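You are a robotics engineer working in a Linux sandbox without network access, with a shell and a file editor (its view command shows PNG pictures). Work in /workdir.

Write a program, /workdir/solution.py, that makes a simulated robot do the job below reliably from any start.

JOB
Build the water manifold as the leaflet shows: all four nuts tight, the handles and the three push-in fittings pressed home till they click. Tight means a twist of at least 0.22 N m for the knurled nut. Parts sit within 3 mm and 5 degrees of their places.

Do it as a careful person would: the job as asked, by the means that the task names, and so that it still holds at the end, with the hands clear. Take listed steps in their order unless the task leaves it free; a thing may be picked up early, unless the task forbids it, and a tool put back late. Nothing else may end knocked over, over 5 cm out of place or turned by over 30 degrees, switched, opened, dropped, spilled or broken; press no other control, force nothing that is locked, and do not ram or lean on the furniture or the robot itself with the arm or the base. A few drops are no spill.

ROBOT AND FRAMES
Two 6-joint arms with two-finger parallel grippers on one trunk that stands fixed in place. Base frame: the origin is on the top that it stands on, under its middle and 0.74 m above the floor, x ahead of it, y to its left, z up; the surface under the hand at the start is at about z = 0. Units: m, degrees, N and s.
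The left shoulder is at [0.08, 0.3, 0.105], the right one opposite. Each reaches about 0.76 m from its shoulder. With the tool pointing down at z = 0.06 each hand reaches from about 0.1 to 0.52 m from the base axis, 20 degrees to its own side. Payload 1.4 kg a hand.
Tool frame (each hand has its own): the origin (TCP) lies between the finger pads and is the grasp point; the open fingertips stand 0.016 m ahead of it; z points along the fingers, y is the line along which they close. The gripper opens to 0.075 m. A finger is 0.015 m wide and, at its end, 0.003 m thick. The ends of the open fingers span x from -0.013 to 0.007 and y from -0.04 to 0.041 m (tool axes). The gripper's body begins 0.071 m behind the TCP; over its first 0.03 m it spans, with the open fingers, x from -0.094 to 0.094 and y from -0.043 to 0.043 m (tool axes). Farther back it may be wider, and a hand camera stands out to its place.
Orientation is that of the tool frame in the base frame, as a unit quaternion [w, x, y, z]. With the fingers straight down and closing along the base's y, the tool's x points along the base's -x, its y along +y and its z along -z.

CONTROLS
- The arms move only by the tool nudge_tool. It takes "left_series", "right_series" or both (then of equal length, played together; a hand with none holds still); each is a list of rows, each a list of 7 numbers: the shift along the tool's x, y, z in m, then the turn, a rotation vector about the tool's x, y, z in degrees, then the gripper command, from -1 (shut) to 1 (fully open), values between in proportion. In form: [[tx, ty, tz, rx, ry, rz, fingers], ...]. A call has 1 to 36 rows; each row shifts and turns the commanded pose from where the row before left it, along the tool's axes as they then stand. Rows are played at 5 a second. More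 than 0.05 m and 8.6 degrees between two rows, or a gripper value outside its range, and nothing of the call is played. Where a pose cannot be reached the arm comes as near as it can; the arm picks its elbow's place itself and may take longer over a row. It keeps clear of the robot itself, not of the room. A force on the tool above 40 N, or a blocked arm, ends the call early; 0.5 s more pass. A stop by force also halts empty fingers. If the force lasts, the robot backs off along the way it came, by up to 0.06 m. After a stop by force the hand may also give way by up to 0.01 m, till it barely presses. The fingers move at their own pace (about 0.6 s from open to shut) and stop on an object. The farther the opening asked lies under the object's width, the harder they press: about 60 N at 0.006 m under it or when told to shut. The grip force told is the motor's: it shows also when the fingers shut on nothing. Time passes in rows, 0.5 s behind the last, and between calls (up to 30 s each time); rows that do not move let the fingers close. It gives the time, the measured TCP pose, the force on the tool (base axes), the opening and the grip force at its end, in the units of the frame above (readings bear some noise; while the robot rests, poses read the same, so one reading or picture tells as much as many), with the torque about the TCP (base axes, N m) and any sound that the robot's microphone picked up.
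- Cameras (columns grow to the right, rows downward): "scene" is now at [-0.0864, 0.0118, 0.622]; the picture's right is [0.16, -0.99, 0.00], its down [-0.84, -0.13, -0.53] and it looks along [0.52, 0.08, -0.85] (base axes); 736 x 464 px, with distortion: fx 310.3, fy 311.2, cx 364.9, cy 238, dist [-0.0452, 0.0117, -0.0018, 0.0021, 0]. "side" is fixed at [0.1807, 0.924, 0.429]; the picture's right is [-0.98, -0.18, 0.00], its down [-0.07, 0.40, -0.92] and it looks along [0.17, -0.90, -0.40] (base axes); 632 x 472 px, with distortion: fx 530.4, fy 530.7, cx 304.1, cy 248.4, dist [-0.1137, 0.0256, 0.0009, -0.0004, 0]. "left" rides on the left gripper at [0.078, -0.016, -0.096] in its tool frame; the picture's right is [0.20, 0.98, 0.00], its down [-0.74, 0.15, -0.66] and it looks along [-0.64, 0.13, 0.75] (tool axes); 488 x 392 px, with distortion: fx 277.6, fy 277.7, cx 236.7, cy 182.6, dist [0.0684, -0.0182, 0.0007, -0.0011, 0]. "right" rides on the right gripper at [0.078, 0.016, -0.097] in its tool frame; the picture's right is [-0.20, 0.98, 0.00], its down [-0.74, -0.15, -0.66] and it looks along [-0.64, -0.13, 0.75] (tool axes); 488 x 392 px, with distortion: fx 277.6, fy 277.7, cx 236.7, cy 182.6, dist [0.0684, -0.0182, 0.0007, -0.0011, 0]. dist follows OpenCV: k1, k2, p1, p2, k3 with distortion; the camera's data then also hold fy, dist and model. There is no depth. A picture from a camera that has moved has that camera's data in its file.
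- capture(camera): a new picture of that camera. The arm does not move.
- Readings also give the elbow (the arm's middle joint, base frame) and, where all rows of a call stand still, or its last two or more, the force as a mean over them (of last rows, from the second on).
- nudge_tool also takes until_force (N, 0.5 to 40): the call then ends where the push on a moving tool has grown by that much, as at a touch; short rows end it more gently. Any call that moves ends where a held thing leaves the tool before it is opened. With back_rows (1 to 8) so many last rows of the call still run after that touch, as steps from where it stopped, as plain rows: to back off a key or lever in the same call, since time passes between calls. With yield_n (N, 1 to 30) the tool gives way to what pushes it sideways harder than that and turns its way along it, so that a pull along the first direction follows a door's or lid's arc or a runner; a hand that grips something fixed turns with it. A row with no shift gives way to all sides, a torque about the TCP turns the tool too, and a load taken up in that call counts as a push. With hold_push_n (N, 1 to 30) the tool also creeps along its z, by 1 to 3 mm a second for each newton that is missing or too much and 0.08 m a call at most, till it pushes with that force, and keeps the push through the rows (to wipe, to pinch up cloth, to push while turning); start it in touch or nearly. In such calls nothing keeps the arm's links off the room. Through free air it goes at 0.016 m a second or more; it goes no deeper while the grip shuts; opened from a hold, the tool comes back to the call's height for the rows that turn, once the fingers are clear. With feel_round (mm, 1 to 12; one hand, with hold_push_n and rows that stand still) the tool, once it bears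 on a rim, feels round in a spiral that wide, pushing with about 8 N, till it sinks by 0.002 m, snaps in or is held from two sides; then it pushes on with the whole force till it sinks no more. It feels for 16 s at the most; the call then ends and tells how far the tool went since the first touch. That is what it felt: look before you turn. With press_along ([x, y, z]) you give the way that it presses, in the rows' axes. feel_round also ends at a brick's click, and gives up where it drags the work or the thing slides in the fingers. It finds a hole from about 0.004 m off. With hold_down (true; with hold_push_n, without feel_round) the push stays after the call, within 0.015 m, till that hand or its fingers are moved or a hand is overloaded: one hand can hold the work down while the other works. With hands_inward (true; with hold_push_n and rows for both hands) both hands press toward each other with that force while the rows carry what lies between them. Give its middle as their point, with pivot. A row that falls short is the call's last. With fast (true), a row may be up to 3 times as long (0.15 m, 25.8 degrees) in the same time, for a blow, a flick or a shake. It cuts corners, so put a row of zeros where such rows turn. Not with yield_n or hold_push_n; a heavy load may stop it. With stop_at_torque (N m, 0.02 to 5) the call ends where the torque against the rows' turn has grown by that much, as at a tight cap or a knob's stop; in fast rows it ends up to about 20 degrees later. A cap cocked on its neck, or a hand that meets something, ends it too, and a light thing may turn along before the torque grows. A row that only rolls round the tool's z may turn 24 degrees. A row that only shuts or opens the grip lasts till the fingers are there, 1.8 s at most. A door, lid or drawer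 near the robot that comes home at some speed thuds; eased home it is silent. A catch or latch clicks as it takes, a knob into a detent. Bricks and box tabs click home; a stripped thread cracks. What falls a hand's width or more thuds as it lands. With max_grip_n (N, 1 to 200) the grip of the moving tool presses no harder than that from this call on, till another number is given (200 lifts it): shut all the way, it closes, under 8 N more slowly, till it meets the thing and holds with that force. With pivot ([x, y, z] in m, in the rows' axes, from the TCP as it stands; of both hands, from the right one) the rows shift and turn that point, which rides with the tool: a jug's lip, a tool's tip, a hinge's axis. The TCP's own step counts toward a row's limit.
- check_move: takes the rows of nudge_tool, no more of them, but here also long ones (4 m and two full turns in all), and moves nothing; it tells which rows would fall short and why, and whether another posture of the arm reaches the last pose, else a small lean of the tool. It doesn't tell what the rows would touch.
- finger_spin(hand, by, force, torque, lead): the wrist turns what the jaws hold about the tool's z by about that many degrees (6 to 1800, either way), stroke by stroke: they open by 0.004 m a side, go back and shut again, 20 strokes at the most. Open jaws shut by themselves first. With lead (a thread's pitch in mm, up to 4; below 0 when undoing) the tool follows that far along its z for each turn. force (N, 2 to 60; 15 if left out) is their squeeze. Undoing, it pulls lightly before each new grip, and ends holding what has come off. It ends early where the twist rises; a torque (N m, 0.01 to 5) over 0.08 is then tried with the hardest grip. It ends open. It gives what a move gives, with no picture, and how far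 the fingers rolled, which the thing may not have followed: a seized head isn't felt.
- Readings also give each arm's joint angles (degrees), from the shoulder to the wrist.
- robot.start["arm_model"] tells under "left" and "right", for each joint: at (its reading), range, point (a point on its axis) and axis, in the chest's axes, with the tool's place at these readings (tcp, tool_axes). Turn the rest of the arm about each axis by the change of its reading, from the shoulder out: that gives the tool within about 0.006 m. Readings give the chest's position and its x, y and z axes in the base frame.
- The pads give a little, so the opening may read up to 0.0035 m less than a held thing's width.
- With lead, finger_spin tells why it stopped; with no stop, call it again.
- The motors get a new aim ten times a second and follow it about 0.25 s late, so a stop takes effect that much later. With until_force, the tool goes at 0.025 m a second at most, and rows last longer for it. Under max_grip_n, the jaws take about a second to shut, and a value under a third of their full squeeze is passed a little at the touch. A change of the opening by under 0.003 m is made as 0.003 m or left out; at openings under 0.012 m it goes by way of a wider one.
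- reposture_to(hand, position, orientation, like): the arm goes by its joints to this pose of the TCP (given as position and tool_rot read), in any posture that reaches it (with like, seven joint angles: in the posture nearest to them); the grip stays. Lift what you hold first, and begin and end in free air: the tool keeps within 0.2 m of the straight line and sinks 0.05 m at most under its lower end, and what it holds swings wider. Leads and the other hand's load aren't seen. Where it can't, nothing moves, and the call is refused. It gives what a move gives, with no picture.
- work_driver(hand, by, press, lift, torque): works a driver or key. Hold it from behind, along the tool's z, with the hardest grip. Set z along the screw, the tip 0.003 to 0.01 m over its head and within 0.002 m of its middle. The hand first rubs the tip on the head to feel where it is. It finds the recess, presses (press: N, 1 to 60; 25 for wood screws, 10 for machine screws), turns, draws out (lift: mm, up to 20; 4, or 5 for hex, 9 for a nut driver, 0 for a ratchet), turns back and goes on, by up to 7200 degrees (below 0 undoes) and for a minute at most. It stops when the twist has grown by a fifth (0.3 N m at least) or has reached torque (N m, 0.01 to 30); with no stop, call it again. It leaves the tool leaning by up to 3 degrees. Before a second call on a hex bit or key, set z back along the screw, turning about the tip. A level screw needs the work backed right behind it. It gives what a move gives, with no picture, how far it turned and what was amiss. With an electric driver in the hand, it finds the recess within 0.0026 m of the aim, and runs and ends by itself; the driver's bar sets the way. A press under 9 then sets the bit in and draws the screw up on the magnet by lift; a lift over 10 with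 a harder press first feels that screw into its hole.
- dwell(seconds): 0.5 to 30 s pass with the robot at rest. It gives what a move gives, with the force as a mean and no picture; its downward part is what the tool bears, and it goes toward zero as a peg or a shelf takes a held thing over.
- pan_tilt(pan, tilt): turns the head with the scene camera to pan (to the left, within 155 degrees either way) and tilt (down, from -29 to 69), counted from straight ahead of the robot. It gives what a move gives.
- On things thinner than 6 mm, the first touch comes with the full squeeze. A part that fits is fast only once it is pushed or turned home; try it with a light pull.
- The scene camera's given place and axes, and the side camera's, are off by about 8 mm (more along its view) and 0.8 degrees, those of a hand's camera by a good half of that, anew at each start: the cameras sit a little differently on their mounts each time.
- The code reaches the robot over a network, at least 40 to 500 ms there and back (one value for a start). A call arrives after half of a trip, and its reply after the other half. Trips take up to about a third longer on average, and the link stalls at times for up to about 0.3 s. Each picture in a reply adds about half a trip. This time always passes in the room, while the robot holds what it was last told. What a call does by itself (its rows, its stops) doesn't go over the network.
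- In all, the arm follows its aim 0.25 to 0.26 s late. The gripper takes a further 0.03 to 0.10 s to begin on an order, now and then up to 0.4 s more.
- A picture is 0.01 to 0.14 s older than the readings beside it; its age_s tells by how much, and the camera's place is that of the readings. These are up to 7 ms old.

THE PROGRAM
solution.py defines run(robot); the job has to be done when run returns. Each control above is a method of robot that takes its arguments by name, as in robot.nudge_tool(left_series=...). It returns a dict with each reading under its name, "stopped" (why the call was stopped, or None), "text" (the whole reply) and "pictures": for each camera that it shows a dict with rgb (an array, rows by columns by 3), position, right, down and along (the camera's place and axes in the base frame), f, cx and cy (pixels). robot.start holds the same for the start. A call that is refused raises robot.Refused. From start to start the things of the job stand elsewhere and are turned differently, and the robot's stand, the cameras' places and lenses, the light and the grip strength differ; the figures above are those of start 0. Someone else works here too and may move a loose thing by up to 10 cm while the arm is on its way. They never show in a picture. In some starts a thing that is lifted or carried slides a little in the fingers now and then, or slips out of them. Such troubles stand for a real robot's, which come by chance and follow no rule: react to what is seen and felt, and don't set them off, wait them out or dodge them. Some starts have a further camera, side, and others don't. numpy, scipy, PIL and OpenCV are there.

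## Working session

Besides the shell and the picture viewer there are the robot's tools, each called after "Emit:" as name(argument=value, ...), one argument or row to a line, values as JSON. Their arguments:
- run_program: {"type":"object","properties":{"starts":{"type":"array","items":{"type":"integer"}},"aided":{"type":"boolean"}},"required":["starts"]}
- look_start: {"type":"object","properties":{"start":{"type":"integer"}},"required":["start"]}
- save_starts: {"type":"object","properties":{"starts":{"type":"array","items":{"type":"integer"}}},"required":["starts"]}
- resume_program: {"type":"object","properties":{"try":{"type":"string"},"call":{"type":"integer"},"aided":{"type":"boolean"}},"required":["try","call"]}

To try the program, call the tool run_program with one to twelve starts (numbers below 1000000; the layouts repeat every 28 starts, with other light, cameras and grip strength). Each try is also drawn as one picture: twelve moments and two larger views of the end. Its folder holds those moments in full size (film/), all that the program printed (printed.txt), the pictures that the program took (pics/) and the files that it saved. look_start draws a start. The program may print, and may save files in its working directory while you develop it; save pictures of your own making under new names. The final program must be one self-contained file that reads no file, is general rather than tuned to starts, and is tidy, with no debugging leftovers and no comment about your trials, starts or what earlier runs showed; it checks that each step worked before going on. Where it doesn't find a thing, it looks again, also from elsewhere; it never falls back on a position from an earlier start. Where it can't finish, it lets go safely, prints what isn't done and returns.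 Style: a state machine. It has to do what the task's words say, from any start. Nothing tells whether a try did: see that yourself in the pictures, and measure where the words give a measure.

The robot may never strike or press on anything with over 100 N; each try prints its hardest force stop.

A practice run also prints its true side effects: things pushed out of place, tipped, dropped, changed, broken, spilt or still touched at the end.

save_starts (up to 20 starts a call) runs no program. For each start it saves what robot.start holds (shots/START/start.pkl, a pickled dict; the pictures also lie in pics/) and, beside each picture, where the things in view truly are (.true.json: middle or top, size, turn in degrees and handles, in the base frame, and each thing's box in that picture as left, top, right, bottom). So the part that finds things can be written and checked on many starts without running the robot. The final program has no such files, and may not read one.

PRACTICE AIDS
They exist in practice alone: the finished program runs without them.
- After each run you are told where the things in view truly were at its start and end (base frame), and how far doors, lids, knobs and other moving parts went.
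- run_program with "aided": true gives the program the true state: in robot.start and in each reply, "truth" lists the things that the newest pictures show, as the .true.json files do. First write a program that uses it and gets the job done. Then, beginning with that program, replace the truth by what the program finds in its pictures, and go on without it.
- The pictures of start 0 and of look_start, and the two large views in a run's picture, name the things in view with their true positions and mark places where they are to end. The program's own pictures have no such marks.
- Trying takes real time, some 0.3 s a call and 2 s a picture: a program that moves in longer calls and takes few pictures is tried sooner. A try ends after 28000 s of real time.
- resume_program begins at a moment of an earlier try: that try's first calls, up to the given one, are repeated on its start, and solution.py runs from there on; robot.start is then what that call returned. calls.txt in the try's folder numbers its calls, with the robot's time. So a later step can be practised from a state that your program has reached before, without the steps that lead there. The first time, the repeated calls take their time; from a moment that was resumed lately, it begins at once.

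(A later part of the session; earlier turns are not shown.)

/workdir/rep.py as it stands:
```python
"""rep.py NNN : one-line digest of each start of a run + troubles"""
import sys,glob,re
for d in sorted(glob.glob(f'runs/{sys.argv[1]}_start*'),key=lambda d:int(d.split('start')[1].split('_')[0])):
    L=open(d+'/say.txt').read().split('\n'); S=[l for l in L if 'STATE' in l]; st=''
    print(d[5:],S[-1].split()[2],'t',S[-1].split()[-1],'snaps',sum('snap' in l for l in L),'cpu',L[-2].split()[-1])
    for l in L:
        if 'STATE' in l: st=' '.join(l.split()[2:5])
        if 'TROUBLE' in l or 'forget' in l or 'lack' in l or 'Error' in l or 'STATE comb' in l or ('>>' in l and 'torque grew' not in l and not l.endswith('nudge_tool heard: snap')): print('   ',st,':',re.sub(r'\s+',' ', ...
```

Emit:
run_program(
  starts=[1007,1012,1013,1014,1015,1016,1017,1018,1019,1020,1021,1022],
)

```text
start 1007: the program ran to its end; ended at 3079 s after 992 calls; force stops 0; side effects: none; picture: runs/018_start1007/film.png
truly, at the start (base frame, m): valve cartridge middle [0.406, 0.137, 0.033], turned -110.0 degrees; packing ring middle [0.101, 0.052, 0.005], turned -111.0 degrees; valve cartridge middle [0.338, -0.324, 0.033], turned -92.0 degrees; packing ring middle [0.146, 0.119, 0.005], turned -106.0 degrees; valve cartridge middle [0.339, 0.147, 0.033], turned -63.0 degrees; packing ring middle [0.281, 0.13, 0.005], turned -87.0 degrees; valve cartridge middle [0.241, -0.396, 0.033], turned -78.0 degrees; packing ring middle [0.286, 0.212, 0.005], turned -99.0 degrees; knurled nut middle [0.225, 0.246, 0.014], turned -83.0 degrees; valve handle middle [0.201, 0.372, 0.011], turned -106.0 degrees; knurled nut middle [0.285, -0.333, 0.014], turned -85.0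 degrees; valve handle middle [0.146, 0.456, 0.011], turned -110.0 degrees; knurled nut middle [0.379, 0.362, 0.014], turned -60.0 degrees; valve handle middle [0.488, -0.327, 0.011], turned -88.0 degrees; knurled nut middle [0.138, -0.423, 0.014], turned -120.0 degrees; valve handle middle [0.432, -0.431, 0.011], turned -100.0 degrees
truly, at the end (base frame, m): valve cartridge middle [0.215, -0.06, 0.089], turned -151.0 degrees; packing ring middle [0.305, -0.061, 0.089], turned -152.0 degrees; valve cartridge middle [0.215, -0.14, 0.089], turned -55.0 degrees; packing ring middle [0.304, -0.14, 0.089], turned -164.0 degrees; valve cartridge middle [0.305, -0.061, 0.089], turned -90.0 degrees; valve cartridge middle [0.305, -0.14, 0.089], turned -20.0 degrees; packing ring middle [0.215, -0.06, 0.089], turned -144.0 degrees; knurled nut middle [0.215, -0.06, 0.085], turned -179.0 degrees; valve handle middle [0.215, -0.14, 0.121], turned 121.0 degrees; knurled nut middle [0.305, -0.14, 0.085], turned -42.0 degrees; valve handle middle [0.215, -0.06, 0.121], turned 98.0 degrees; knurled nut middle [0.305, -0.06, 0.085], turned -144.0 degrees; valve handle middle [0.305, -0.14, 0.121], turned -63.0 degrees; knurled nut middle [0.215, -0.14, 0.085], turned -74.0 degrees; valve handle middle [0.305, -0.061, 0.121], turned -35.0 degrees; hammer arrester middle [0.215, -0.212, 0.112], turned -84.0 degrees
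nut (cold pipe, right), comb: a nut is nowhere in sight
vent (hot pipe, left), inspect: the board does not show where it is expected
19 of 19 parts are fitted and seen to be home; 7 have clicked; the nuts took 0.54, 0.44, 0.43, 0.48 N m.

start 1012: the program ran to its end; ended at 2045 s after 745 calls; force stops 0; side effects: none; picture: runs/018_start1012/film.png
truly, at the start (base frame, m): valve cartridge middle [0.445, 0.086, 0.033], turned -113.0 degrees; packing ring middle [0.274, 0.134, 0.005], turned -78.0 degrees; valve cartridge middle [0.372, -0.302, 0.033], turned -76.0 degrees; packing ring middle [0.263, 0.212, 0.005], turned -94.0 degrees; valve cartridge middle [0.443, 0.178, 0.033], turned -79.0 degrees; packing ring middle [0.452, -0.002, 0.005], turned -92.0 degrees; valve cartridge middle [0.411, -0.435, 0.033], turned -115.0 degrees; packing ring middle [0.374, 0.177, 0.005], turned -67.0 degrees; knurled nut middle [0.361, 0.27, 0.014], turned -88.0 degrees; valve handle middle [0.252, 0.289, 0.011], turned -81.0 degrees; knurled nut middle [0.249, -0.31, 0.014], turned -86.0 degrees; valve handle middle [0.311, 0.408, 0.011], turned -110.0 degrees; knurled nut middle [0.408, 0.386, 0.014], turned -75.0 degrees; valve handle middle [0.486, -0.306, 0.011], turned -74.0 degrees; knurled nut middle [0.321, -0.406, 0.014], turned -113.0 degrees; valve handle middle [0.476, -0.405, 0.011], turned -108.0 degrees
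truly, at the end (base frame, m): valve cartridge middle [0.265, -0.06, 0.089], turned -156.0 degrees; packing ring middle [0.355, -0.061, 0.089], turned -103.0 degrees; valve cartridge middle [0.265, -0.14, 0.089], turned -39.0 degrees; packing ring middle [0.265, -0.061, 0.089], turned -144.0 degrees; valve cartridge middle [0.355, -0.06, 0.089], turned -113.0 degrees; packing ring middle [0.355, -0.14, 0.089], turned -114.0 degrees; valve cartridge middle [0.355, -0.14, 0.089], turned -67.0 degrees; packing ring middle [0.266, -0.14, 0.089], turned -112.0 degrees; knurled nut middle [0.355, -0.06, 0.085], turned -143.0 degrees; valve handle middle [0.265, -0.06, 0.121], turned -162.0 degrees; knurled nut middle [0.265, -0.14, 0.085], turned 4.0 degrees; valve handle middle [0.265, -0.14, 0.121], turned 161.0 degrees; knurled nut middle [0.265, -0.06, 0.085], turned -149.0 degrees; valve handle middle [0.355, -0.06, 0.121], turned 14.0 degrees; knurled nut middle [0.355, -0.14, 0.085], turned -74.0 degrees; valve handle middle [0.355, -0.14, 0.121], turned -65.0 degrees
19 of 19 parts are fitted and seen to be home; 7 have clicked; the nuts took 0.51, 0.43, 0.48, 0.44 N m.

start 1013: the program ran to its end; ended at 2037 s after 756 calls; force stops 0; side effects: none; picture: runs/018_start1013/film.png
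truly, at the start (base frame, m): valve cartridge middle [0.481, 0.046, 0.033], turned -107.0 degrees; packing ring middle [0.149, 0.079, 0.005], turned -61.0 degrees; valve cartridge middle [0.397, -0.348, 0.033], turned -95.0 degrees; packing ring middle [0.208, 0.225, 0.005], turned -107.0 degrees; valve cartridge middle [0.414, 0.223, 0.033], turned -109.0 degrees; packing ring middle [0.443, -0.005, 0.005], turned -75.0 degrees; valve cartridge middle [0.417, -0.402, 0.033], turned -71.0 degrees; packing ring middle [0.231, 0.16, 0.005], turned -91.0 degrees; knurled nut middle [0.344, 0.277, 0.014], turned -112.0 degrees; valve handle middle [0.262, 0.34, 0.011], turned -109.0 degrees; knurled nut middle [0.343, -0.337, 0.014], turned -98.0 degrees; valve handle middle [0.372, 0.424, 0.011], turned -106.0 degrees; knurled nut middle [0.506, 0.341, 0.014], turned -83.0 degrees; valve handle middle [0.568, -0.262, 0.011], turned -53.0 degrees; knurled nut middle [0.229, -0.349, 0.014], turned -117.0 degrees; valve handle middle [0.595, -0.327, 0.011], turned -88.0 degrees
truly, at the end (base frame, m): valve cartridge middle [0.355, -0.06, 0.089], turned -128.0 degrees; packing ring middle [0.355, -0.06, 0.089], turned -98.0 degrees; valve cartridge middle [0.265, -0.14, 0.089], turned -50.0 degrees; packing ring middle [0.264, -0.06, 0.089], turned -179.0 degrees; valve cartridge middle [0.265, -0.06, 0.089], turned -160.0 degrees; packing ring middle [0.354, -0.14, 0.089], turned -49.0 degrees; valve cartridge middle [0.355, -0.14, 0.089], turned -15.0 degrees; packing ring middle [0.265, -0.14, 0.089], turned -124.0 degrees; knurled nut middle [0.355, -0.06, 0.085], turned -180.0 degrees; valve handle middle [0.265, -0.06, 0.121], turned 155.0 degrees; knurled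 nut middle [0.355, -0.14, 0.085], turned -72.0 degrees; valve handle middle [0.265, -0.14, 0.121], turned 167.0 degrees; knurled nut middle [0.265, -0.06, 0.085], turned 152.0 degrees; valve handle middle [0.355, -0.14, 0.121], turned 7.0 degrees; knurled nut middle [0.265, -0.14, 0.085], turned -39.0 degrees; valve handle middle [0.355, -0.06, 0.121], turned -46.0 degrees
19 of 19 parts are fitted and seen to be home; 7 have clicked; the nuts took 0.57, 0.35, 0.50, 0.51 N m.

start 1014: the program ran to its end; ended at 2108 s after 753 calls; force stops 0; side effects: none; picture: runs/018_start1014/film.png
truly, at the start (base frame, m): valve cartridge middle [0.452, 0.11, 0.033], turned -61.0 degrees; packing ring middle [0.145, 0.12, 0.005], turned -55.0 degrees; valve cartridge middle [0.395, -0.312, 0.033], turned -95.0 degrees; packing ring middle [0.215, 0.107, 0.005], turned -108.0 degrees; valve cartridge middle [0.392, 0.176, 0.033], turned -100.0 degrees; packing ring middle [0.308, 0.122, 0.005], turned -74.0 degrees; valve cartridge middle [0.259, -0.375, 0.033], turned -87.0 degrees; packing ring middle [0.191, 0.181, 0.005], turned -98.0 degrees; knurled nut middle [0.382, 0.262, 0.014], turned -73.0 degrees; valve handle middle [0.186, 0.298, 0.011], turned -126.0 degrees; knurled nut middle [0.318, -0.303, 0.014], turned -88.0 degrees; valve handle middle [0.365, 0.416, 0.011], turned -92.0 degrees; knurled nut middle [0.462, 0.351, 0.014], turned -78.0 degrees; valve handle middle [0.355, -0.378, 0.011], turned -56.0 degrees; knurled nut middle [0.272, -0.43, 0.014], turned -100.0 degrees; valve handle middle [0.425, -0.367, 0.011], turned -110.0 degrees
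truly, at the end (base frame, m): valve cartridge middle [0.265, -0.06, 0.089], turned -95.0 degrees; packing ring middle [0.265, -0.14, 0.089], turned -109.0 degrees; valve cartridge middle [0.265, -0.14, 0.089], turned -56.0 degrees; packing ring middle [0.355, -0.061, 0.089], turned -152.0 degrees; valve cartridge middle [0.355, -0.06, 0.089], turned -131.0 degrees; packing ring middle [0.354, -0.14, 0.089], turned -108.0 degrees; valve cartridge middle [0.355, -0.14, 0.089], turned -38.0 degrees; packing ring middle [0.265, -0.061, 0.089], turned -124.0 degrees; knurled nut middle [0.265, -0.06, 0.085], turned -126.0 degrees; valve handle middle [0.265, -0.06, 0.121], turned 138.0 degrees; knurled nut middle [0.265, -0.14, 0.085], turned 12.0 degrees; valve handle middle [0.265, -0.14, 0.121], turned -178.0 degrees; knurled nut middle [0.355, -0.06, 0.085], turned -146.0 degrees; valve handle middle [0.355, -0.06, 0.121], turned 9.0 degrees; knurled nut middle [0.355, -0.14, 0.085], turned -40.0 degrees; valve handle middle [0.355, -0.14, 0.121], turned -71.0 degrees
19 of 19 parts are fitted and seen to be home; 7 have clicked; the nuts took 0.59, 0.51, 0.58, 0.49 N m.

start 1015: the program ran to its end; ended at 2791 s after 847 calls; force stops 0; side effects: none; picture: runs/018_start1015/film.png
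truly, at the start (base frame, m): valve cartridge middle [0.407, 0.019, 0.033], turned -61.0 degrees; packing ring middle [0.117, 0.022, 0.005], turned -110.0 degrees; valve cartridge middle [0.337, -0.325, 0.033], turned -127.0 degrees; packing ring middle [0.079, 0.082, 0.005], turned -112.0 degrees; valve cartridge middle [0.342, 0.148, 0.033], turned -105.0 degrees; packing ring middle [0.381, 0.092, 0.005], turned -83.0 degrees; valve cartridge middle [0.275, -0.317, 0.033], turned -109.0 degrees; packing ring middle [0.304, 0.205, 0.005], turned -107.0 degrees; knurled nut middle [0.241, 0.27, 0.014], turned -59.0 degrees; valve handle middle [0.139, 0.25, 0.011], turned -77.0 degrees; knurled nut middle [0.187, -0.345, 0.014], turned -69.0 degrees; valve handle middle [0.142, 0.401, 0.011], turned -125.0 degrees; knurled nut middle [0.335, 0.327, 0.014], turned -55.0 degrees; valve handle middle [0.469, -0.308, 0.011], turned -83.0 degrees; knurled nut middle [0.286, -0.445, 0.014], turned -80.0 degrees; valve handle middle [0.431, -0.406, 0.011], turned -74.0 degrees
truly, at the end (base frame, m): valve cartridge middle [0.305, -0.14, 0.089], turned -46.0 degrees; packing ring middle [0.215, -0.14, 0.089], turned -146.0 degrees; valve cartridge middle [0.215, -0.14, 0.089], turned -77.0 degrees; packing ring middle [0.305, -0.14, 0.089], turned 180.0 degrees; valve cartridge middle [0.215, -0.06, 0.089], turned -144.0 degrees; packing ring middle [0.304, -0.06, 0.089], turned -65.0 degrees; valve cartridge middle [0.305, -0.06, 0.089], turned -59.0 degrees; packing ring middle [0.214, -0.06, 0.089], turned -142.0 degrees; knurled nut middle [0.215, -0.06, 0.085], turned -151.0 degrees; valve handle middle [0.215, -0.06, 0.121], turned -142.0 degrees; knurled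 nut middle [0.215, -0.14, 0.085], turned 4.0 degrees; valve handle middle [0.215, -0.14, 0.121], turned -175.0 degrees; knurled nut middle [0.305, -0.06, 0.085], turned -130.0 degrees; valve handle middle [0.305, -0.14, 0.121], turned -61.0 degrees; knurled nut middle [0.305, -0.14, 0.085], turned -3.0 degrees; valve handle middle [0.305, -0.06, 0.121], turned -14.0 degrees
ring (hot pipe, left), align: the ring does not show in the fingers
19 of 19 parts are fitted and seen to be home; 7 have clicked; the nuts took 0.52, 0.53, 0.55, 0.44 N m.

start 1016: the program ran to its end; ended at 2166 s after 738 calls; force stops 0; side effects: none; picture: runs/018_start1016/film.png
truly, at the start (base frame, m): valve cartridge middle [0.468, 0.028, 0.033], turned -105.0 degrees; packing ring middle [0.133, 0.113, 0.005], turned -70.0 degrees; valve cartridge middle [0.384, -0.305, 0.033], turned -94.0 degrees; packing ring middle [0.228, 0.22, 0.005], turned -94.0 degrees; valve cartridge middle [0.407, 0.126, 0.033], turned -116.0 degrees; packing ring middle [0.199, 0.08, 0.005], turned -127.0 degrees; valve cartridge middle [0.398, -0.405, 0.033], turned -86.0 degrees; packing ring middle [0.252, 0.154, 0.005], turned -114.0 degrees; knurled nut middle [0.489, 0.289, 0.014], turned -75.0 degrees; valve handle middle [0.428, 0.353, 0.011], turned -99.0 degrees; knurled nut middle [0.267, -0.334, 0.014], turned -99.0 degrees; valve handle middle [0.31, 0.446, 0.011], turned -78.0 degrees; knurled nut middle [0.379, 0.272, 0.014], turned -114.0 degrees; valve handle middle [0.593, -0.201, 0.011], turned -64.0 degrees; knurled nut middle [0.284, -0.443, 0.014], turned -111.0 degrees; valve handle middle [0.55, -0.309, 0.011], turned -51.0 degrees
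truly, at the end (base frame, m): valve cartridge middle [0.355, -0.06, 0.089], turned -123.0 degrees; packing ring middle [0.355, -0.14, 0.089], turned -123.0 degrees; valve cartridge middle [0.355, -0.14, 0.089], turned -66.0 degrees; packing ring middle [0.265, -0.059, 0.089], turned -166.0 degrees; valve cartridge middle [0.265, -0.06, 0.089], turned -150.0 degrees; packing ring middle [0.265, -0.14, 0.089], turned 165.0 degrees; valve cartridge middle [0.265, -0.14, 0.089], turned -31.0 degrees; packing ring middle [0.354, -0.06, 0.089], turned -144.0 degrees; knurled nut middle [0.265, -0.06, 0.085], turned -144.0 degrees; valve handle middle [0.265, -0.06, 0.121], turned -167.0 degrees; knurled nut middle [0.355, -0.14, 0.085], turned -86.0 degrees; valve handle middle [0.265, -0.14, 0.121], turned -173.0 degrees; knurled nut middle [0.355, -0.06, 0.085], turned 178.0 degrees; valve handle middle [0.355, -0.14, 0.121], turned -46.0 degrees; knurled nut middle [0.265, -0.14, 0.085], turned -39.0 degrees; valve handle middle [0.355, -0.06, 0.121], turned -12.0 degrees
19 of 19 parts are fitted and seen to be home; 7 have clicked; the nuts took 0.36, 0.60, 0.38, 0.52 N m.

start 1017: the program ran to its end; ended at 2058 s after 753 calls; force stops 0; side effects: none; picture: runs/018_start1017/film.png
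truly, at the start (base frame, m): valve cartridge middle [0.377, 0.135, 0.033], turned -101.0 degrees; packing ring middle [0.182, 0.112, 0.005], turned -60.0 degrees; valve cartridge middle [0.452, -0.219, 0.033], turned -108.0 degrees; packing ring middle [0.12, 0.154, 0.005], turned -124.0 degrees; valve cartridge middle [0.433, 0.182, 0.033], turned -111.0 degrees; packing ring middle [0.288, 0.108, 0.005], turned -71.0 degrees; valve cartridge middle [0.411, -0.403, 0.033], turned -98.0 degrees; packing ring middle [0.326, 0.158, 0.005], turned -75.0 degrees; knurled nut middle [0.362, 0.267, 0.014], turned -77.0 degrees; valve handle middle [0.199, 0.287, 0.011], turned -52.0 degrees; knurled nut middle [0.297, -0.33, 0.014], turned -110.0 degrees; valve handle middle [0.367, 0.448, 0.011], turned -127.0 degrees; knurled nut middle [0.467, 0.359, 0.014], turned -97.0 degrees; valve handle middle [0.479, -0.285, 0.011], turned -74.0 degrees; knurled nut middle [0.338, -0.408, 0.014], turned -97.0 degrees; valve handle middle [0.414, -0.332, 0.011], turned -118.0 degrees
truly, at the end (base frame, m): valve cartridge middle [0.355, -0.06, 0.089], turned -125.0 degrees; packing ring middle [0.355, -0.14, 0.089], turned -106.0 degrees; valve cartridge middle [0.356, -0.14, 0.089], turned -81.0 degrees; packing ring middle [0.265, -0.139, 0.089], turned 142.0 degrees; valve cartridge middle [0.265, -0.06, 0.089], turned -155.0 degrees; packing ring middle [0.354, -0.061, 0.09], turned -94.0 degrees; valve cartridge middle [0.265, -0.139, 0.089], turned -45.0 degrees; packing ring middle [0.266, -0.06, 0.089], turned -108.0 degrees; knurled nut middle [0.355, -0.06, 0.086], turned -119.0 degrees; valve handle middle [0.265, -0.06, 0.121], turned -155.0 degrees; knurled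 nut middle [0.355, -0.14, 0.085], turned -86.0 degrees; valve handle middle [0.265, -0.139, 0.121], turned 143.0 degrees; knurled nut middle [0.265, -0.06, 0.085], turned -163.0 degrees; valve handle middle [0.356, -0.14, 0.121], turned -48.0 degrees; knurled nut middle [0.265, -0.14, 0.085], turned -38.0 degrees; valve handle middle [0.355, -0.06, 0.121], turned -60.0 degrees
19 of 19 parts are fitted and seen to be home; 7 have clicked; the nuts took 0.37, 0.51, 0.49, 0.45 N m.

start 1018: the program ran to its end; ended at 2370 s after 746 calls; force stops 0; side effects: none; picture: runs/018_start1018/film.png
truly, at the start (base frame, m): valve cartridge middle [0.465, 0.058, 0.033], turned -94.0 degrees; packing ring middle [0.221, 0.11, 0.005], turned -88.0 degrees; valve cartridge middle [0.412, -0.346, 0.033], turned -81.0 degrees; packing ring middle [0.149, 0.16, 0.005], turned -80.0 degrees; valve cartridge middle [0.386, 0.122, 0.033], turned -87.0 degrees; packing ring middle [0.29, 0.103, 0.005], turned -96.0 degrees; valve cartridge middle [0.321, -0.381, 0.033], turned -67.0 degrees; packing ring middle [0.298, 0.237, 0.005], turned -116.0 degrees; knurled nut middle [0.402, 0.304, 0.014], turned -88.0 degrees; valve handle middle [0.386, 0.228, 0.011], turned -110.0 degrees; knurled nut middle [0.313, -0.315, 0.014], turned -103.0 degrees; valve handle middle [0.266, 0.427, 0.011], turned -125.0 degrees; knurled nut middle [0.468, 0.26, 0.014], turned -104.0 degrees; valve handle middle [0.564, -0.269, 0.011], turned -126.0 degrees; knurled nut middle [0.182, -0.419, 0.014], turned -121.0 degrees; valve handle middle [0.484, -0.378, 0.011], turned -88.0 degrees
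truly, at the end (base frame, m): valve cartridge middle [0.265, -0.06, 0.089], turned -125.0 degrees; packing ring middle [0.265, -0.14, 0.089], turned -132.0 degrees; valve cartridge middle [0.265, -0.14, 0.089], turned -36.0 degrees; packing ring middle [0.354, -0.14, 0.089], turned -120.0 degrees; valve cartridge middle [0.355, -0.06, 0.089], turned -110.0 degrees; packing ring middle [0.355, -0.059, 0.089], turned -148.0 degrees; valve cartridge middle [0.355, -0.14, 0.089], turned -23.0 degrees; packing ring middle [0.265, -0.06, 0.089], turned -163.0 degrees; knurled nut middle [0.265, -0.06, 0.085], turned -149.0 degrees; valve handle middle [0.265, -0.14, 0.121], turned -150.0 degrees; knurled nut middle [0.355, -0.14, 0.085], turned -82.0 degrees; valve handle middle [0.265, -0.06, 0.121], turned 131.0 degrees; knurled nut middle [0.355, -0.06, 0.085], turned -161.0 degrees; valve handle middle [0.355, -0.06, 0.121], turned -79.0 degrees; knurled nut middle [0.265, -0.14, 0.085], turned -24.0 degrees; valve handle middle [0.355, -0.14, 0.121], turned -50.0 degrees
red handle (hot pipe, left), grasp: a pose is out of reach
19 of 19 parts are fitted and seen to be home; 7 have clicked; the nuts took 0.53, 0.44, 0.48, 0.46 N m.

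start 1019: the program ran to its end; ended at 2301 s after 754 calls; force stops 0; side effects: none; picture: runs/018_start1019/film.png
truly, at the start (base frame, m): valve cartridge middle [0.495, 0.029, 0.033], turned -68.0 degrees; packing ring middle [0.128, 0.092, 0.005], turned -90.0 degrees; valve cartridge middle [0.352, -0.339, 0.033], turned -95.0 degrees; packing ring middle [0.296, 0.25, 0.005], turned -103.0 degrees; valve cartridge middle [0.378, 0.169, 0.033], turned -110.0 degrees; packing ring middle [0.298, 0.123, 0.005], turned -61.0 degrees; valve cartridge middle [0.412, -0.386, 0.033], turned -109.0 degrees; packing ring middle [0.212, 0.191, 0.005], turned -68.0 degrees; knurled nut middle [0.482, 0.165, 0.014], turned -111.0 degrees; valve handle middle [0.181, 0.302, 0.011], turned -67.0 degrees; knurled nut middle [0.261, -0.315, 0.014], turned -83.0 degrees; valve handle middle [0.195, 0.394, 0.011], turned -73.0 degrees; knurled nut middle [0.384, 0.38, 0.014], turned -109.0 degrees; valve handle middle [0.475, -0.318, 0.011], turned -66.0 degrees; knurled nut middle [0.335, -0.442, 0.014], turned -91.0 degrees; valve handle middle [0.477, -0.427, 0.011], turned -67.0 degrees
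truly, at the end (base frame, m): valve cartridge middle [0.265, -0.14, 0.089], turned -103.0 degrees; packing ring middle [0.355, -0.14, 0.089], turned -144.0 degrees; valve cartridge middle [0.355, -0.14, 0.089], turned -59.0 degrees; packing ring middle [0.265, -0.06, 0.089], turned -153.0 degrees; valve cartridge middle [0.265, -0.06, 0.089], turned -148.0 degrees; packing ring middle [0.265, -0.14, 0.089], turned -86.0 degrees; valve cartridge middle [0.355, -0.06, 0.089], turned -58.0 degrees; packing ring middle [0.354, -0.06, 0.089], turned -103.0 degrees; knurled nut middle [0.355, -0.06, 0.085], turned -167.0 degrees; valve handle middle [0.265, -0.06, 0.121], turned -163.0 degrees; knurled nut middle [0.355, -0.14, 0.085], turned -14.0 degrees; valve handle middle [0.265, -0.14, 0.121], turned 153.0 degrees; knurled nut middle [0.265, -0.06, 0.085], turned 165.0 degrees; valve handle middle [0.355, -0.14, 0.121], turned 72.0 degrees; knurled nut middle [0.265, -0.14, 0.085], turned -53.0 degrees; valve handle middle [0.355, -0.06, 0.121], turned -11.0 degrees
19 of 19 parts are fitted and seen to be home; 7 have clicked; the nuts took 0.48, 0.57, 0.54, 0.55 N m.

start 1020: the program ran to its end; ended at 1877 s after 743 calls; force stops 0; side effects: none; picture: runs/018_start1020/film.png
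truly, at the start (base frame, m): valve cartridge middle [0.371, 0.031, 0.033], turned -66.0 degrees; packing ring middle [0.183, -0.246, 0.005], turned -13.0 degrees; valve cartridge middle [0.572, -0.296, 0.033], turned -57.0 degrees; packing ring middle [0.057, -0.083, 0.005], turned -57.0 degrees; valve cartridge middle [0.261, 0.02, 0.033], turned -65.0 degrees; packing ring middle [0.22, -0.046, 0.005], turned -77.0 degrees; valve cartridge middle [0.638, -0.369, 0.033], turned -66.0 degrees; packing ring middle [0.156, -0.065, 0.005], turned -15.0 degrees; knurled nut middle [0.159, 0.106, 0.014], turned -23.0 degrees; valve handle middle [0.099, 0.053, 0.011], turned -21.0 degrees; knurled nut middle [0.503, -0.381, 0.014], turned -28.0 degrees; valve handle middle [0.009, 0.15, 0.011], turned -31.0 degrees; knurled nut middle [0.116, 0.17, 0.014], turned -48.0 degrees; valve handle middle [0.659, -0.229, 0.011], turned -80.0 degrees; knurled nut middle [0.593, -0.421, 0.014], turned -78.0 degrees; valve handle middle [0.705, -0.322, 0.011], turned -59.0 degrees
truly, at the end (base frame, m): valve cartridge middle [0.3, -0.209, 0.089], turned -93.0 degrees; packing ring middle [0.3, -0.209, 0.089], turned 16.0 degrees; valve cartridge middle [0.364, -0.144, 0.089], turned -31.0 degrees; packing ring middle [0.364, -0.144, 0.089], turned -43.0 degrees; valve cartridge middle [0.357, -0.265, 0.089], turned -118.0 degrees; packing ring middle [0.357, -0.265, 0.089], turned -130.0 degrees; valve cartridge middle [0.421, -0.201, 0.089], turned -44.0 degrees; packing ring middle [0.42, -0.201, 0.089], turned -70.0 degrees; knurled nut middle [0.301, -0.209, 0.085], turned -56.0 degrees; valve handle middle [0.3, -0.209, 0.121], turned 0.0 degrees; knurled nut middle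 [0.357, -0.265, 0.085], turned -22.0 degrees; valve handle middle [0.357, -0.265, 0.121], turned -85.0 degrees; knurled nut middle [0.421, -0.202, 0.085], turned -173.0 degrees; valve handle middle [0.364, -0.144, 0.121], turned -47.0 degrees; knurled nut middle [0.364, -0.145, 0.085], turned -58.0 degrees; valve handle middle [0.421, -0.201, 0.121], turned -66.0 degrees
19 of 19 parts are fitted and seen to be home; 7 have clicked; the nuts took 0.41, 0.35, 0.46, 0.57 N m.

start 1021: the program ran to its end; ended at 2123 s after 778 calls; force stops 0; side effects: none; picture: runs/018_start1021/film.png
truly, at the start (base frame, m): valve cartridge middle [0.431, 0.022, 0.033], turned -90.0 degrees; packing ring middle [0.103, 0.091, 0.005], turned -86.0 degrees; valve cartridge middle [0.323, -0.321, 0.033], turned -103.0 degrees; packing ring middle [0.165, 0.135, 0.005], turned -82.0 degrees; valve cartridge middle [0.323, 0.121, 0.033], turned -112.0 degrees; packing ring middle [0.265, 0.122, 0.005], turned -66.0 degrees; valve cartridge middle [0.298, -0.401, 0.033], turned -91.0 degrees; packing ring middle [0.352, 0.185, 0.005], turned -124.0 degrees; knurled nut middle [0.242, 0.273, 0.014], turned -118.0 degrees; valve handle middle [0.186, 0.342, 0.011], turned -60.0 degrees; knurled nut middle [0.231, -0.319, 0.014], turned -63.0 degrees; valve handle middle [0.206, 0.444, 0.011], turned -82.0 degrees; knurled nut middle [0.423, 0.347, 0.014], turned -72.0 degrees; valve handle middle [0.535, -0.207, 0.011], turned -59.0 degrees; knurled nut middle [0.202, -0.404, 0.014], turned -119.0 degrees; valve handle middle [0.289, -0.468, 0.011], turned -114.0 degrees
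truly, at the end (base frame, m): valve cartridge middle [0.305, -0.06, 0.089], turned -110.0 degrees; packing ring middle [0.215, -0.141, 0.089], turned -125.0 degrees; valve cartridge middle [0.305, -0.14, 0.089], turned -66.0 degrees; packing ring middle [0.305, -0.061, 0.089], turned -116.0 degrees; valve cartridge middle [0.215, -0.06, 0.089], turned -143.0 degrees; valve cartridge middle [0.215, -0.14, 0.089], turned -22.0 degrees; packing ring middle [0.215, -0.06, 0.089], turned 155.0 degrees; knurled nut middle [0.215, -0.06, 0.085], turned 177.0 degrees; valve handle middle [0.215, -0.06, 0.121], turned 167.0 degrees; knurled nut middle [0.215, -0.14, 0.085], turned 0.0 degrees; valve handle middle [0.215, -0.14, 0.121], turned 141.0 degrees; knurled nut middle [0.305, -0.06, 0.085], turned -134.0 degrees; valve handle middle [0.305, -0.06, 0.121], turned 22.0 degrees; knurled nut middle [0.305, -0.14, 0.085], turned -16.0 degrees; valve handle middle [0.305, -0.14, 0.121], turned -45.0 degrees; hammer arrester middle [0.215, -0.212, 0.112], turned -94.0 degrees
nut (cold pipe, right), carry: stopped in row 6 (right hand): the held thing left the tool; the commanded pose is now the measured one
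nut (cold pipe, left), carry: stopped in row 18 (left hand): the held thing left the tool; the commanded pose is now the measured one
19 of 19 parts are fitted and seen to be home; 7 have clicked; the nuts took 0.40, 0.44, 0.54, 0.43 N m.

start 1022: the program ran to its end; ended at 2085 s after 748 calls; force stops 0; side effects: none; picture: runs/018_start1022/film.png
truly, at the start (base frame, m): valve cartridge middle [0.5, 0.039, 0.033], turned -64.0 degrees; packing ring middle [0.27, 0.15, 0.005], turned -91.0 degrees; valve cartridge middle [0.422, -0.324, 0.033], turned -89.0 degrees; packing ring middle [0.149, 0.117, 0.005], turned -67.0 degrees; valve cartridge middle [0.41, 0.249, 0.033], turned -89.0 degrees; packing ring middle [0.397, 0.129, 0.005], turned -98.0 degrees; valve cartridge middle [0.345, -0.419, 0.033], turned -52.0 degrees; packing ring middle [0.4, 0.177, 0.005], turned -104.0 degrees; knurled nut middle [0.521, 0.28, 0.014], turned -120.0 degrees; valve handle middle [0.205, 0.26, 0.011], turned -54.0 degrees; knurled nut middle [0.341, -0.322, 0.014], turned -86.0 degrees; valve handle middle [0.35, 0.432, 0.011], turned -82.0 degrees; knurled nut middle [0.45, 0.345, 0.014], turned -119.0 degrees; valve handle middle [0.53, -0.316, 0.011], turned -81.0 degrees; knurled nut middle [0.226, -0.328, 0.014], turned -93.0 degrees; valve handle middle [0.483, -0.422, 0.011], turned -104.0 degrees
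truly, at the end (base frame, m): packing ring middle [0.354, -0.06, 0.09], turned -118.0 degrees; valve cartridge middle [0.355, -0.14, 0.089], turned -46.0 degrees; packing ring middle [0.355, -0.139, 0.089], turned -130.0 degrees; valve cartridge middle [0.265, -0.06, 0.089], turned -141.0 degrees; packing ring middle [0.265, -0.139, 0.089], turned -113.0 degrees; valve cartridge middle [0.265, -0.14, 0.089], turned 8.0 degrees; packing ring middle [0.265, -0.06, 0.089], turned -158.0 degrees; knurled nut middle [0.265, -0.06, 0.085], turned 168.0 degrees; valve handle middle [0.265, -0.06, 0.121], turned -134.0 degrees; knurled nut middle [0.355, -0.14, 0.085], turned -28.0 degrees; valve handle middle [0.265, -0.14, 0.121], turned -171.0 degrees; knurled nut middle [0.355, -0.06, 0.085], turned -175.0 degrees; valve handle middle [0.355, -0.14, 0.121], turned -38.0 degrees; knurled nut middle [0.265, -0.14, 0.085], turned -24.0 degrees; valve handle middle [0.354, -0.06, 0.121], turned -49.0 degrees; hammer arrester middle [0.265, -0.212, 0.112], turned -74.0 degrees
ring (hot pipe, left), align: the ring does not show in the fingers
nut (cold pipe, left), grasp: stopped in row 7 (left hand): the held thing left the tool; the commanded pose is now the measured one
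19 of 19 parts are fitted and seen to be home; 7 have clicked; the nuts took 0.43, 0.42, 0.50, 0.51 N m.
```

```bash
cd /workdir && ls && wc -l src/*.py
```

```text
aimlog.py
arm0.py
arm1.py
arm2.py
armfit.py
ba.py
ba0.py
ba1.py
body.py
build.sh
close0.pkl
close0.py
col0.py
col1.py
debug_tail.py
det0.py
dev.py
dry.py
dyn0.py
e1.py
e2.py
e3.py
e4.py
e5.py
e_common.py
ed.py
fake.py
final_017.py
fing0.py
fingers.npy
geo0.py
geo1.pkl
geo1.py
geo2.pkl
geo2.py
geo3.py
geo4.py
head0.py
inn.py
kin.py
lf0.py
lg.py
mont.py
mounts.pkl
nutlog.py
nuts.py
pics
rep.py
runs
say.txt
shares.py
shots
snap.py
snaps
sol_014.py
sol_015.py
solution.py
src
src_011
src_013
src_014
src_015
src_017
src_018
stand.pkl
start0
stiff.py
t.py
t2.py
tr.py
ut.py
v
vw.py
x0.py
    95 src/00_head.py
   328 src/10_vision.py
   145 src/20_models.py
   161 src/30_find.py
   127 src/40_kinematics.py
    65 src/50_belief.py
   258 src/60_arm.py
   329 src/70_cell.py
   207 src/75_plan.py
   443 src/80_job.py
  2158 total
```

```bash
cd /workdir && python3 rep.py 018 | head -80
```

```text
018_start1007 finish t 3066.70 snaps 7 cpu 111.33
    approach left nut : [317] forget nut [559.5 435.4 0. ]
    survey left nut : [321] forget blue handle [151. 453.9 0. ]
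    comb left nut : [491] STATE comb left nut (cold pipe, right) t 1438.00
    comb left nut : [579] TROUBLE a nut is nowhere in sight
    survey right nut : [585] forget blue handle [144. 456. 0.]
    comb right nut : [593] STATE comb right nut (cold pipe, right) t 1843.20
    inspect left vent : [921] TROUBLE the board does not show where it is expected
018_start1012 finish t 2033.60 snaps 7 cpu 72.52
    approach right ring : [159] forget ring [453.3 0.5 0. ]
018_start1013 finish t 2025.60 snaps 7 cpu 73.69
    comb right red : [565] STATE comb right red handle (hot pipe, right) t 1569.50
    approach left vent : [673] forget vent [492.6 252.2 2. ]
018_start1014 finish t 2096.30 snaps 7 cpu 65.42
018_start1015 finish t 2776.80 snaps 7 cpu 87.30
    align right ring : [198] TROUBLE the ring does not show in the fingers
    comb right blue : [655] STATE comb right blue handle (cold pipe, right) t 2073.70
018_start1016 finish t 2154.10 snaps 7 cpu 66.91
018_start1017 finish t 2046.00 snaps 7 cpu 70.71
    approach right red : [587] forget red handle [ 417.1 -333.6 0. ]
018_start1018 finish t 2357.90 snaps 7 cpu 70.45
    approach right ring : [187] forget ring [290. 103.3 0. ]
    grasp right red : [569] TROUBLE a pose is out of reach
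018_start1019 finish t 2288.70 snaps 7 cpu 69.70
    approach left nut : [322] forget nut [505.4 167. 0. ]
018_start1020 finish t 1867.30 snaps 7 cpu 66.11
018_start1021 finish t 2110.60 snaps 7 cpu 76.21
    carry right nut : [239] >> nudge_tool stopped in row 6 (right hand): the held thing left the tool; the commanded pose is now the measured one
    carry right nut : [239] TROUBLE stopped in row 6 (right hand): the held thing left the tool; the commanded pose is now the measured one
    recover right nut : [240] forget nut [ 201.5 -400.9 97.5]
    comb right nut : [242] STATE comb right nut (cold pipe, right) t 643.60
    carry left nut : [417] >> nudge_tool stopped in row 18 (left hand): the held thing left the tool; the commanded pose is now the measured one
    carry left nut : [417] TROUBLE stopped in row 18 (left hand): the held thing left the tool; the commanded pose is now the measured one
    recover left nut : [418] forget nut [264.5 235.3 60. ]
    comb left nut : [420] STATE comb left nut (cold pipe, left) t 1166.40
018_start1022 finish t 2073.00 snaps 7 cpu 72.94
    align right ring : [135] TROUBLE the ring does not show in the fingers
    grasp left nut : [236] >> nudge_tool stopped in row 7 (left hand): the held thing left the tool; the commanded pose is now the measured one
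    grasp left nut : [236] TROUBLE stopped in row 7 (left hand): the held thing left the tool; the commanded pose is now the measured one
    recover left nut : [237] forget nut [510.4 282.4 27.1]
    comb left nut : [239] STATE comb left nut (cold pipe, left) t 661.10
```

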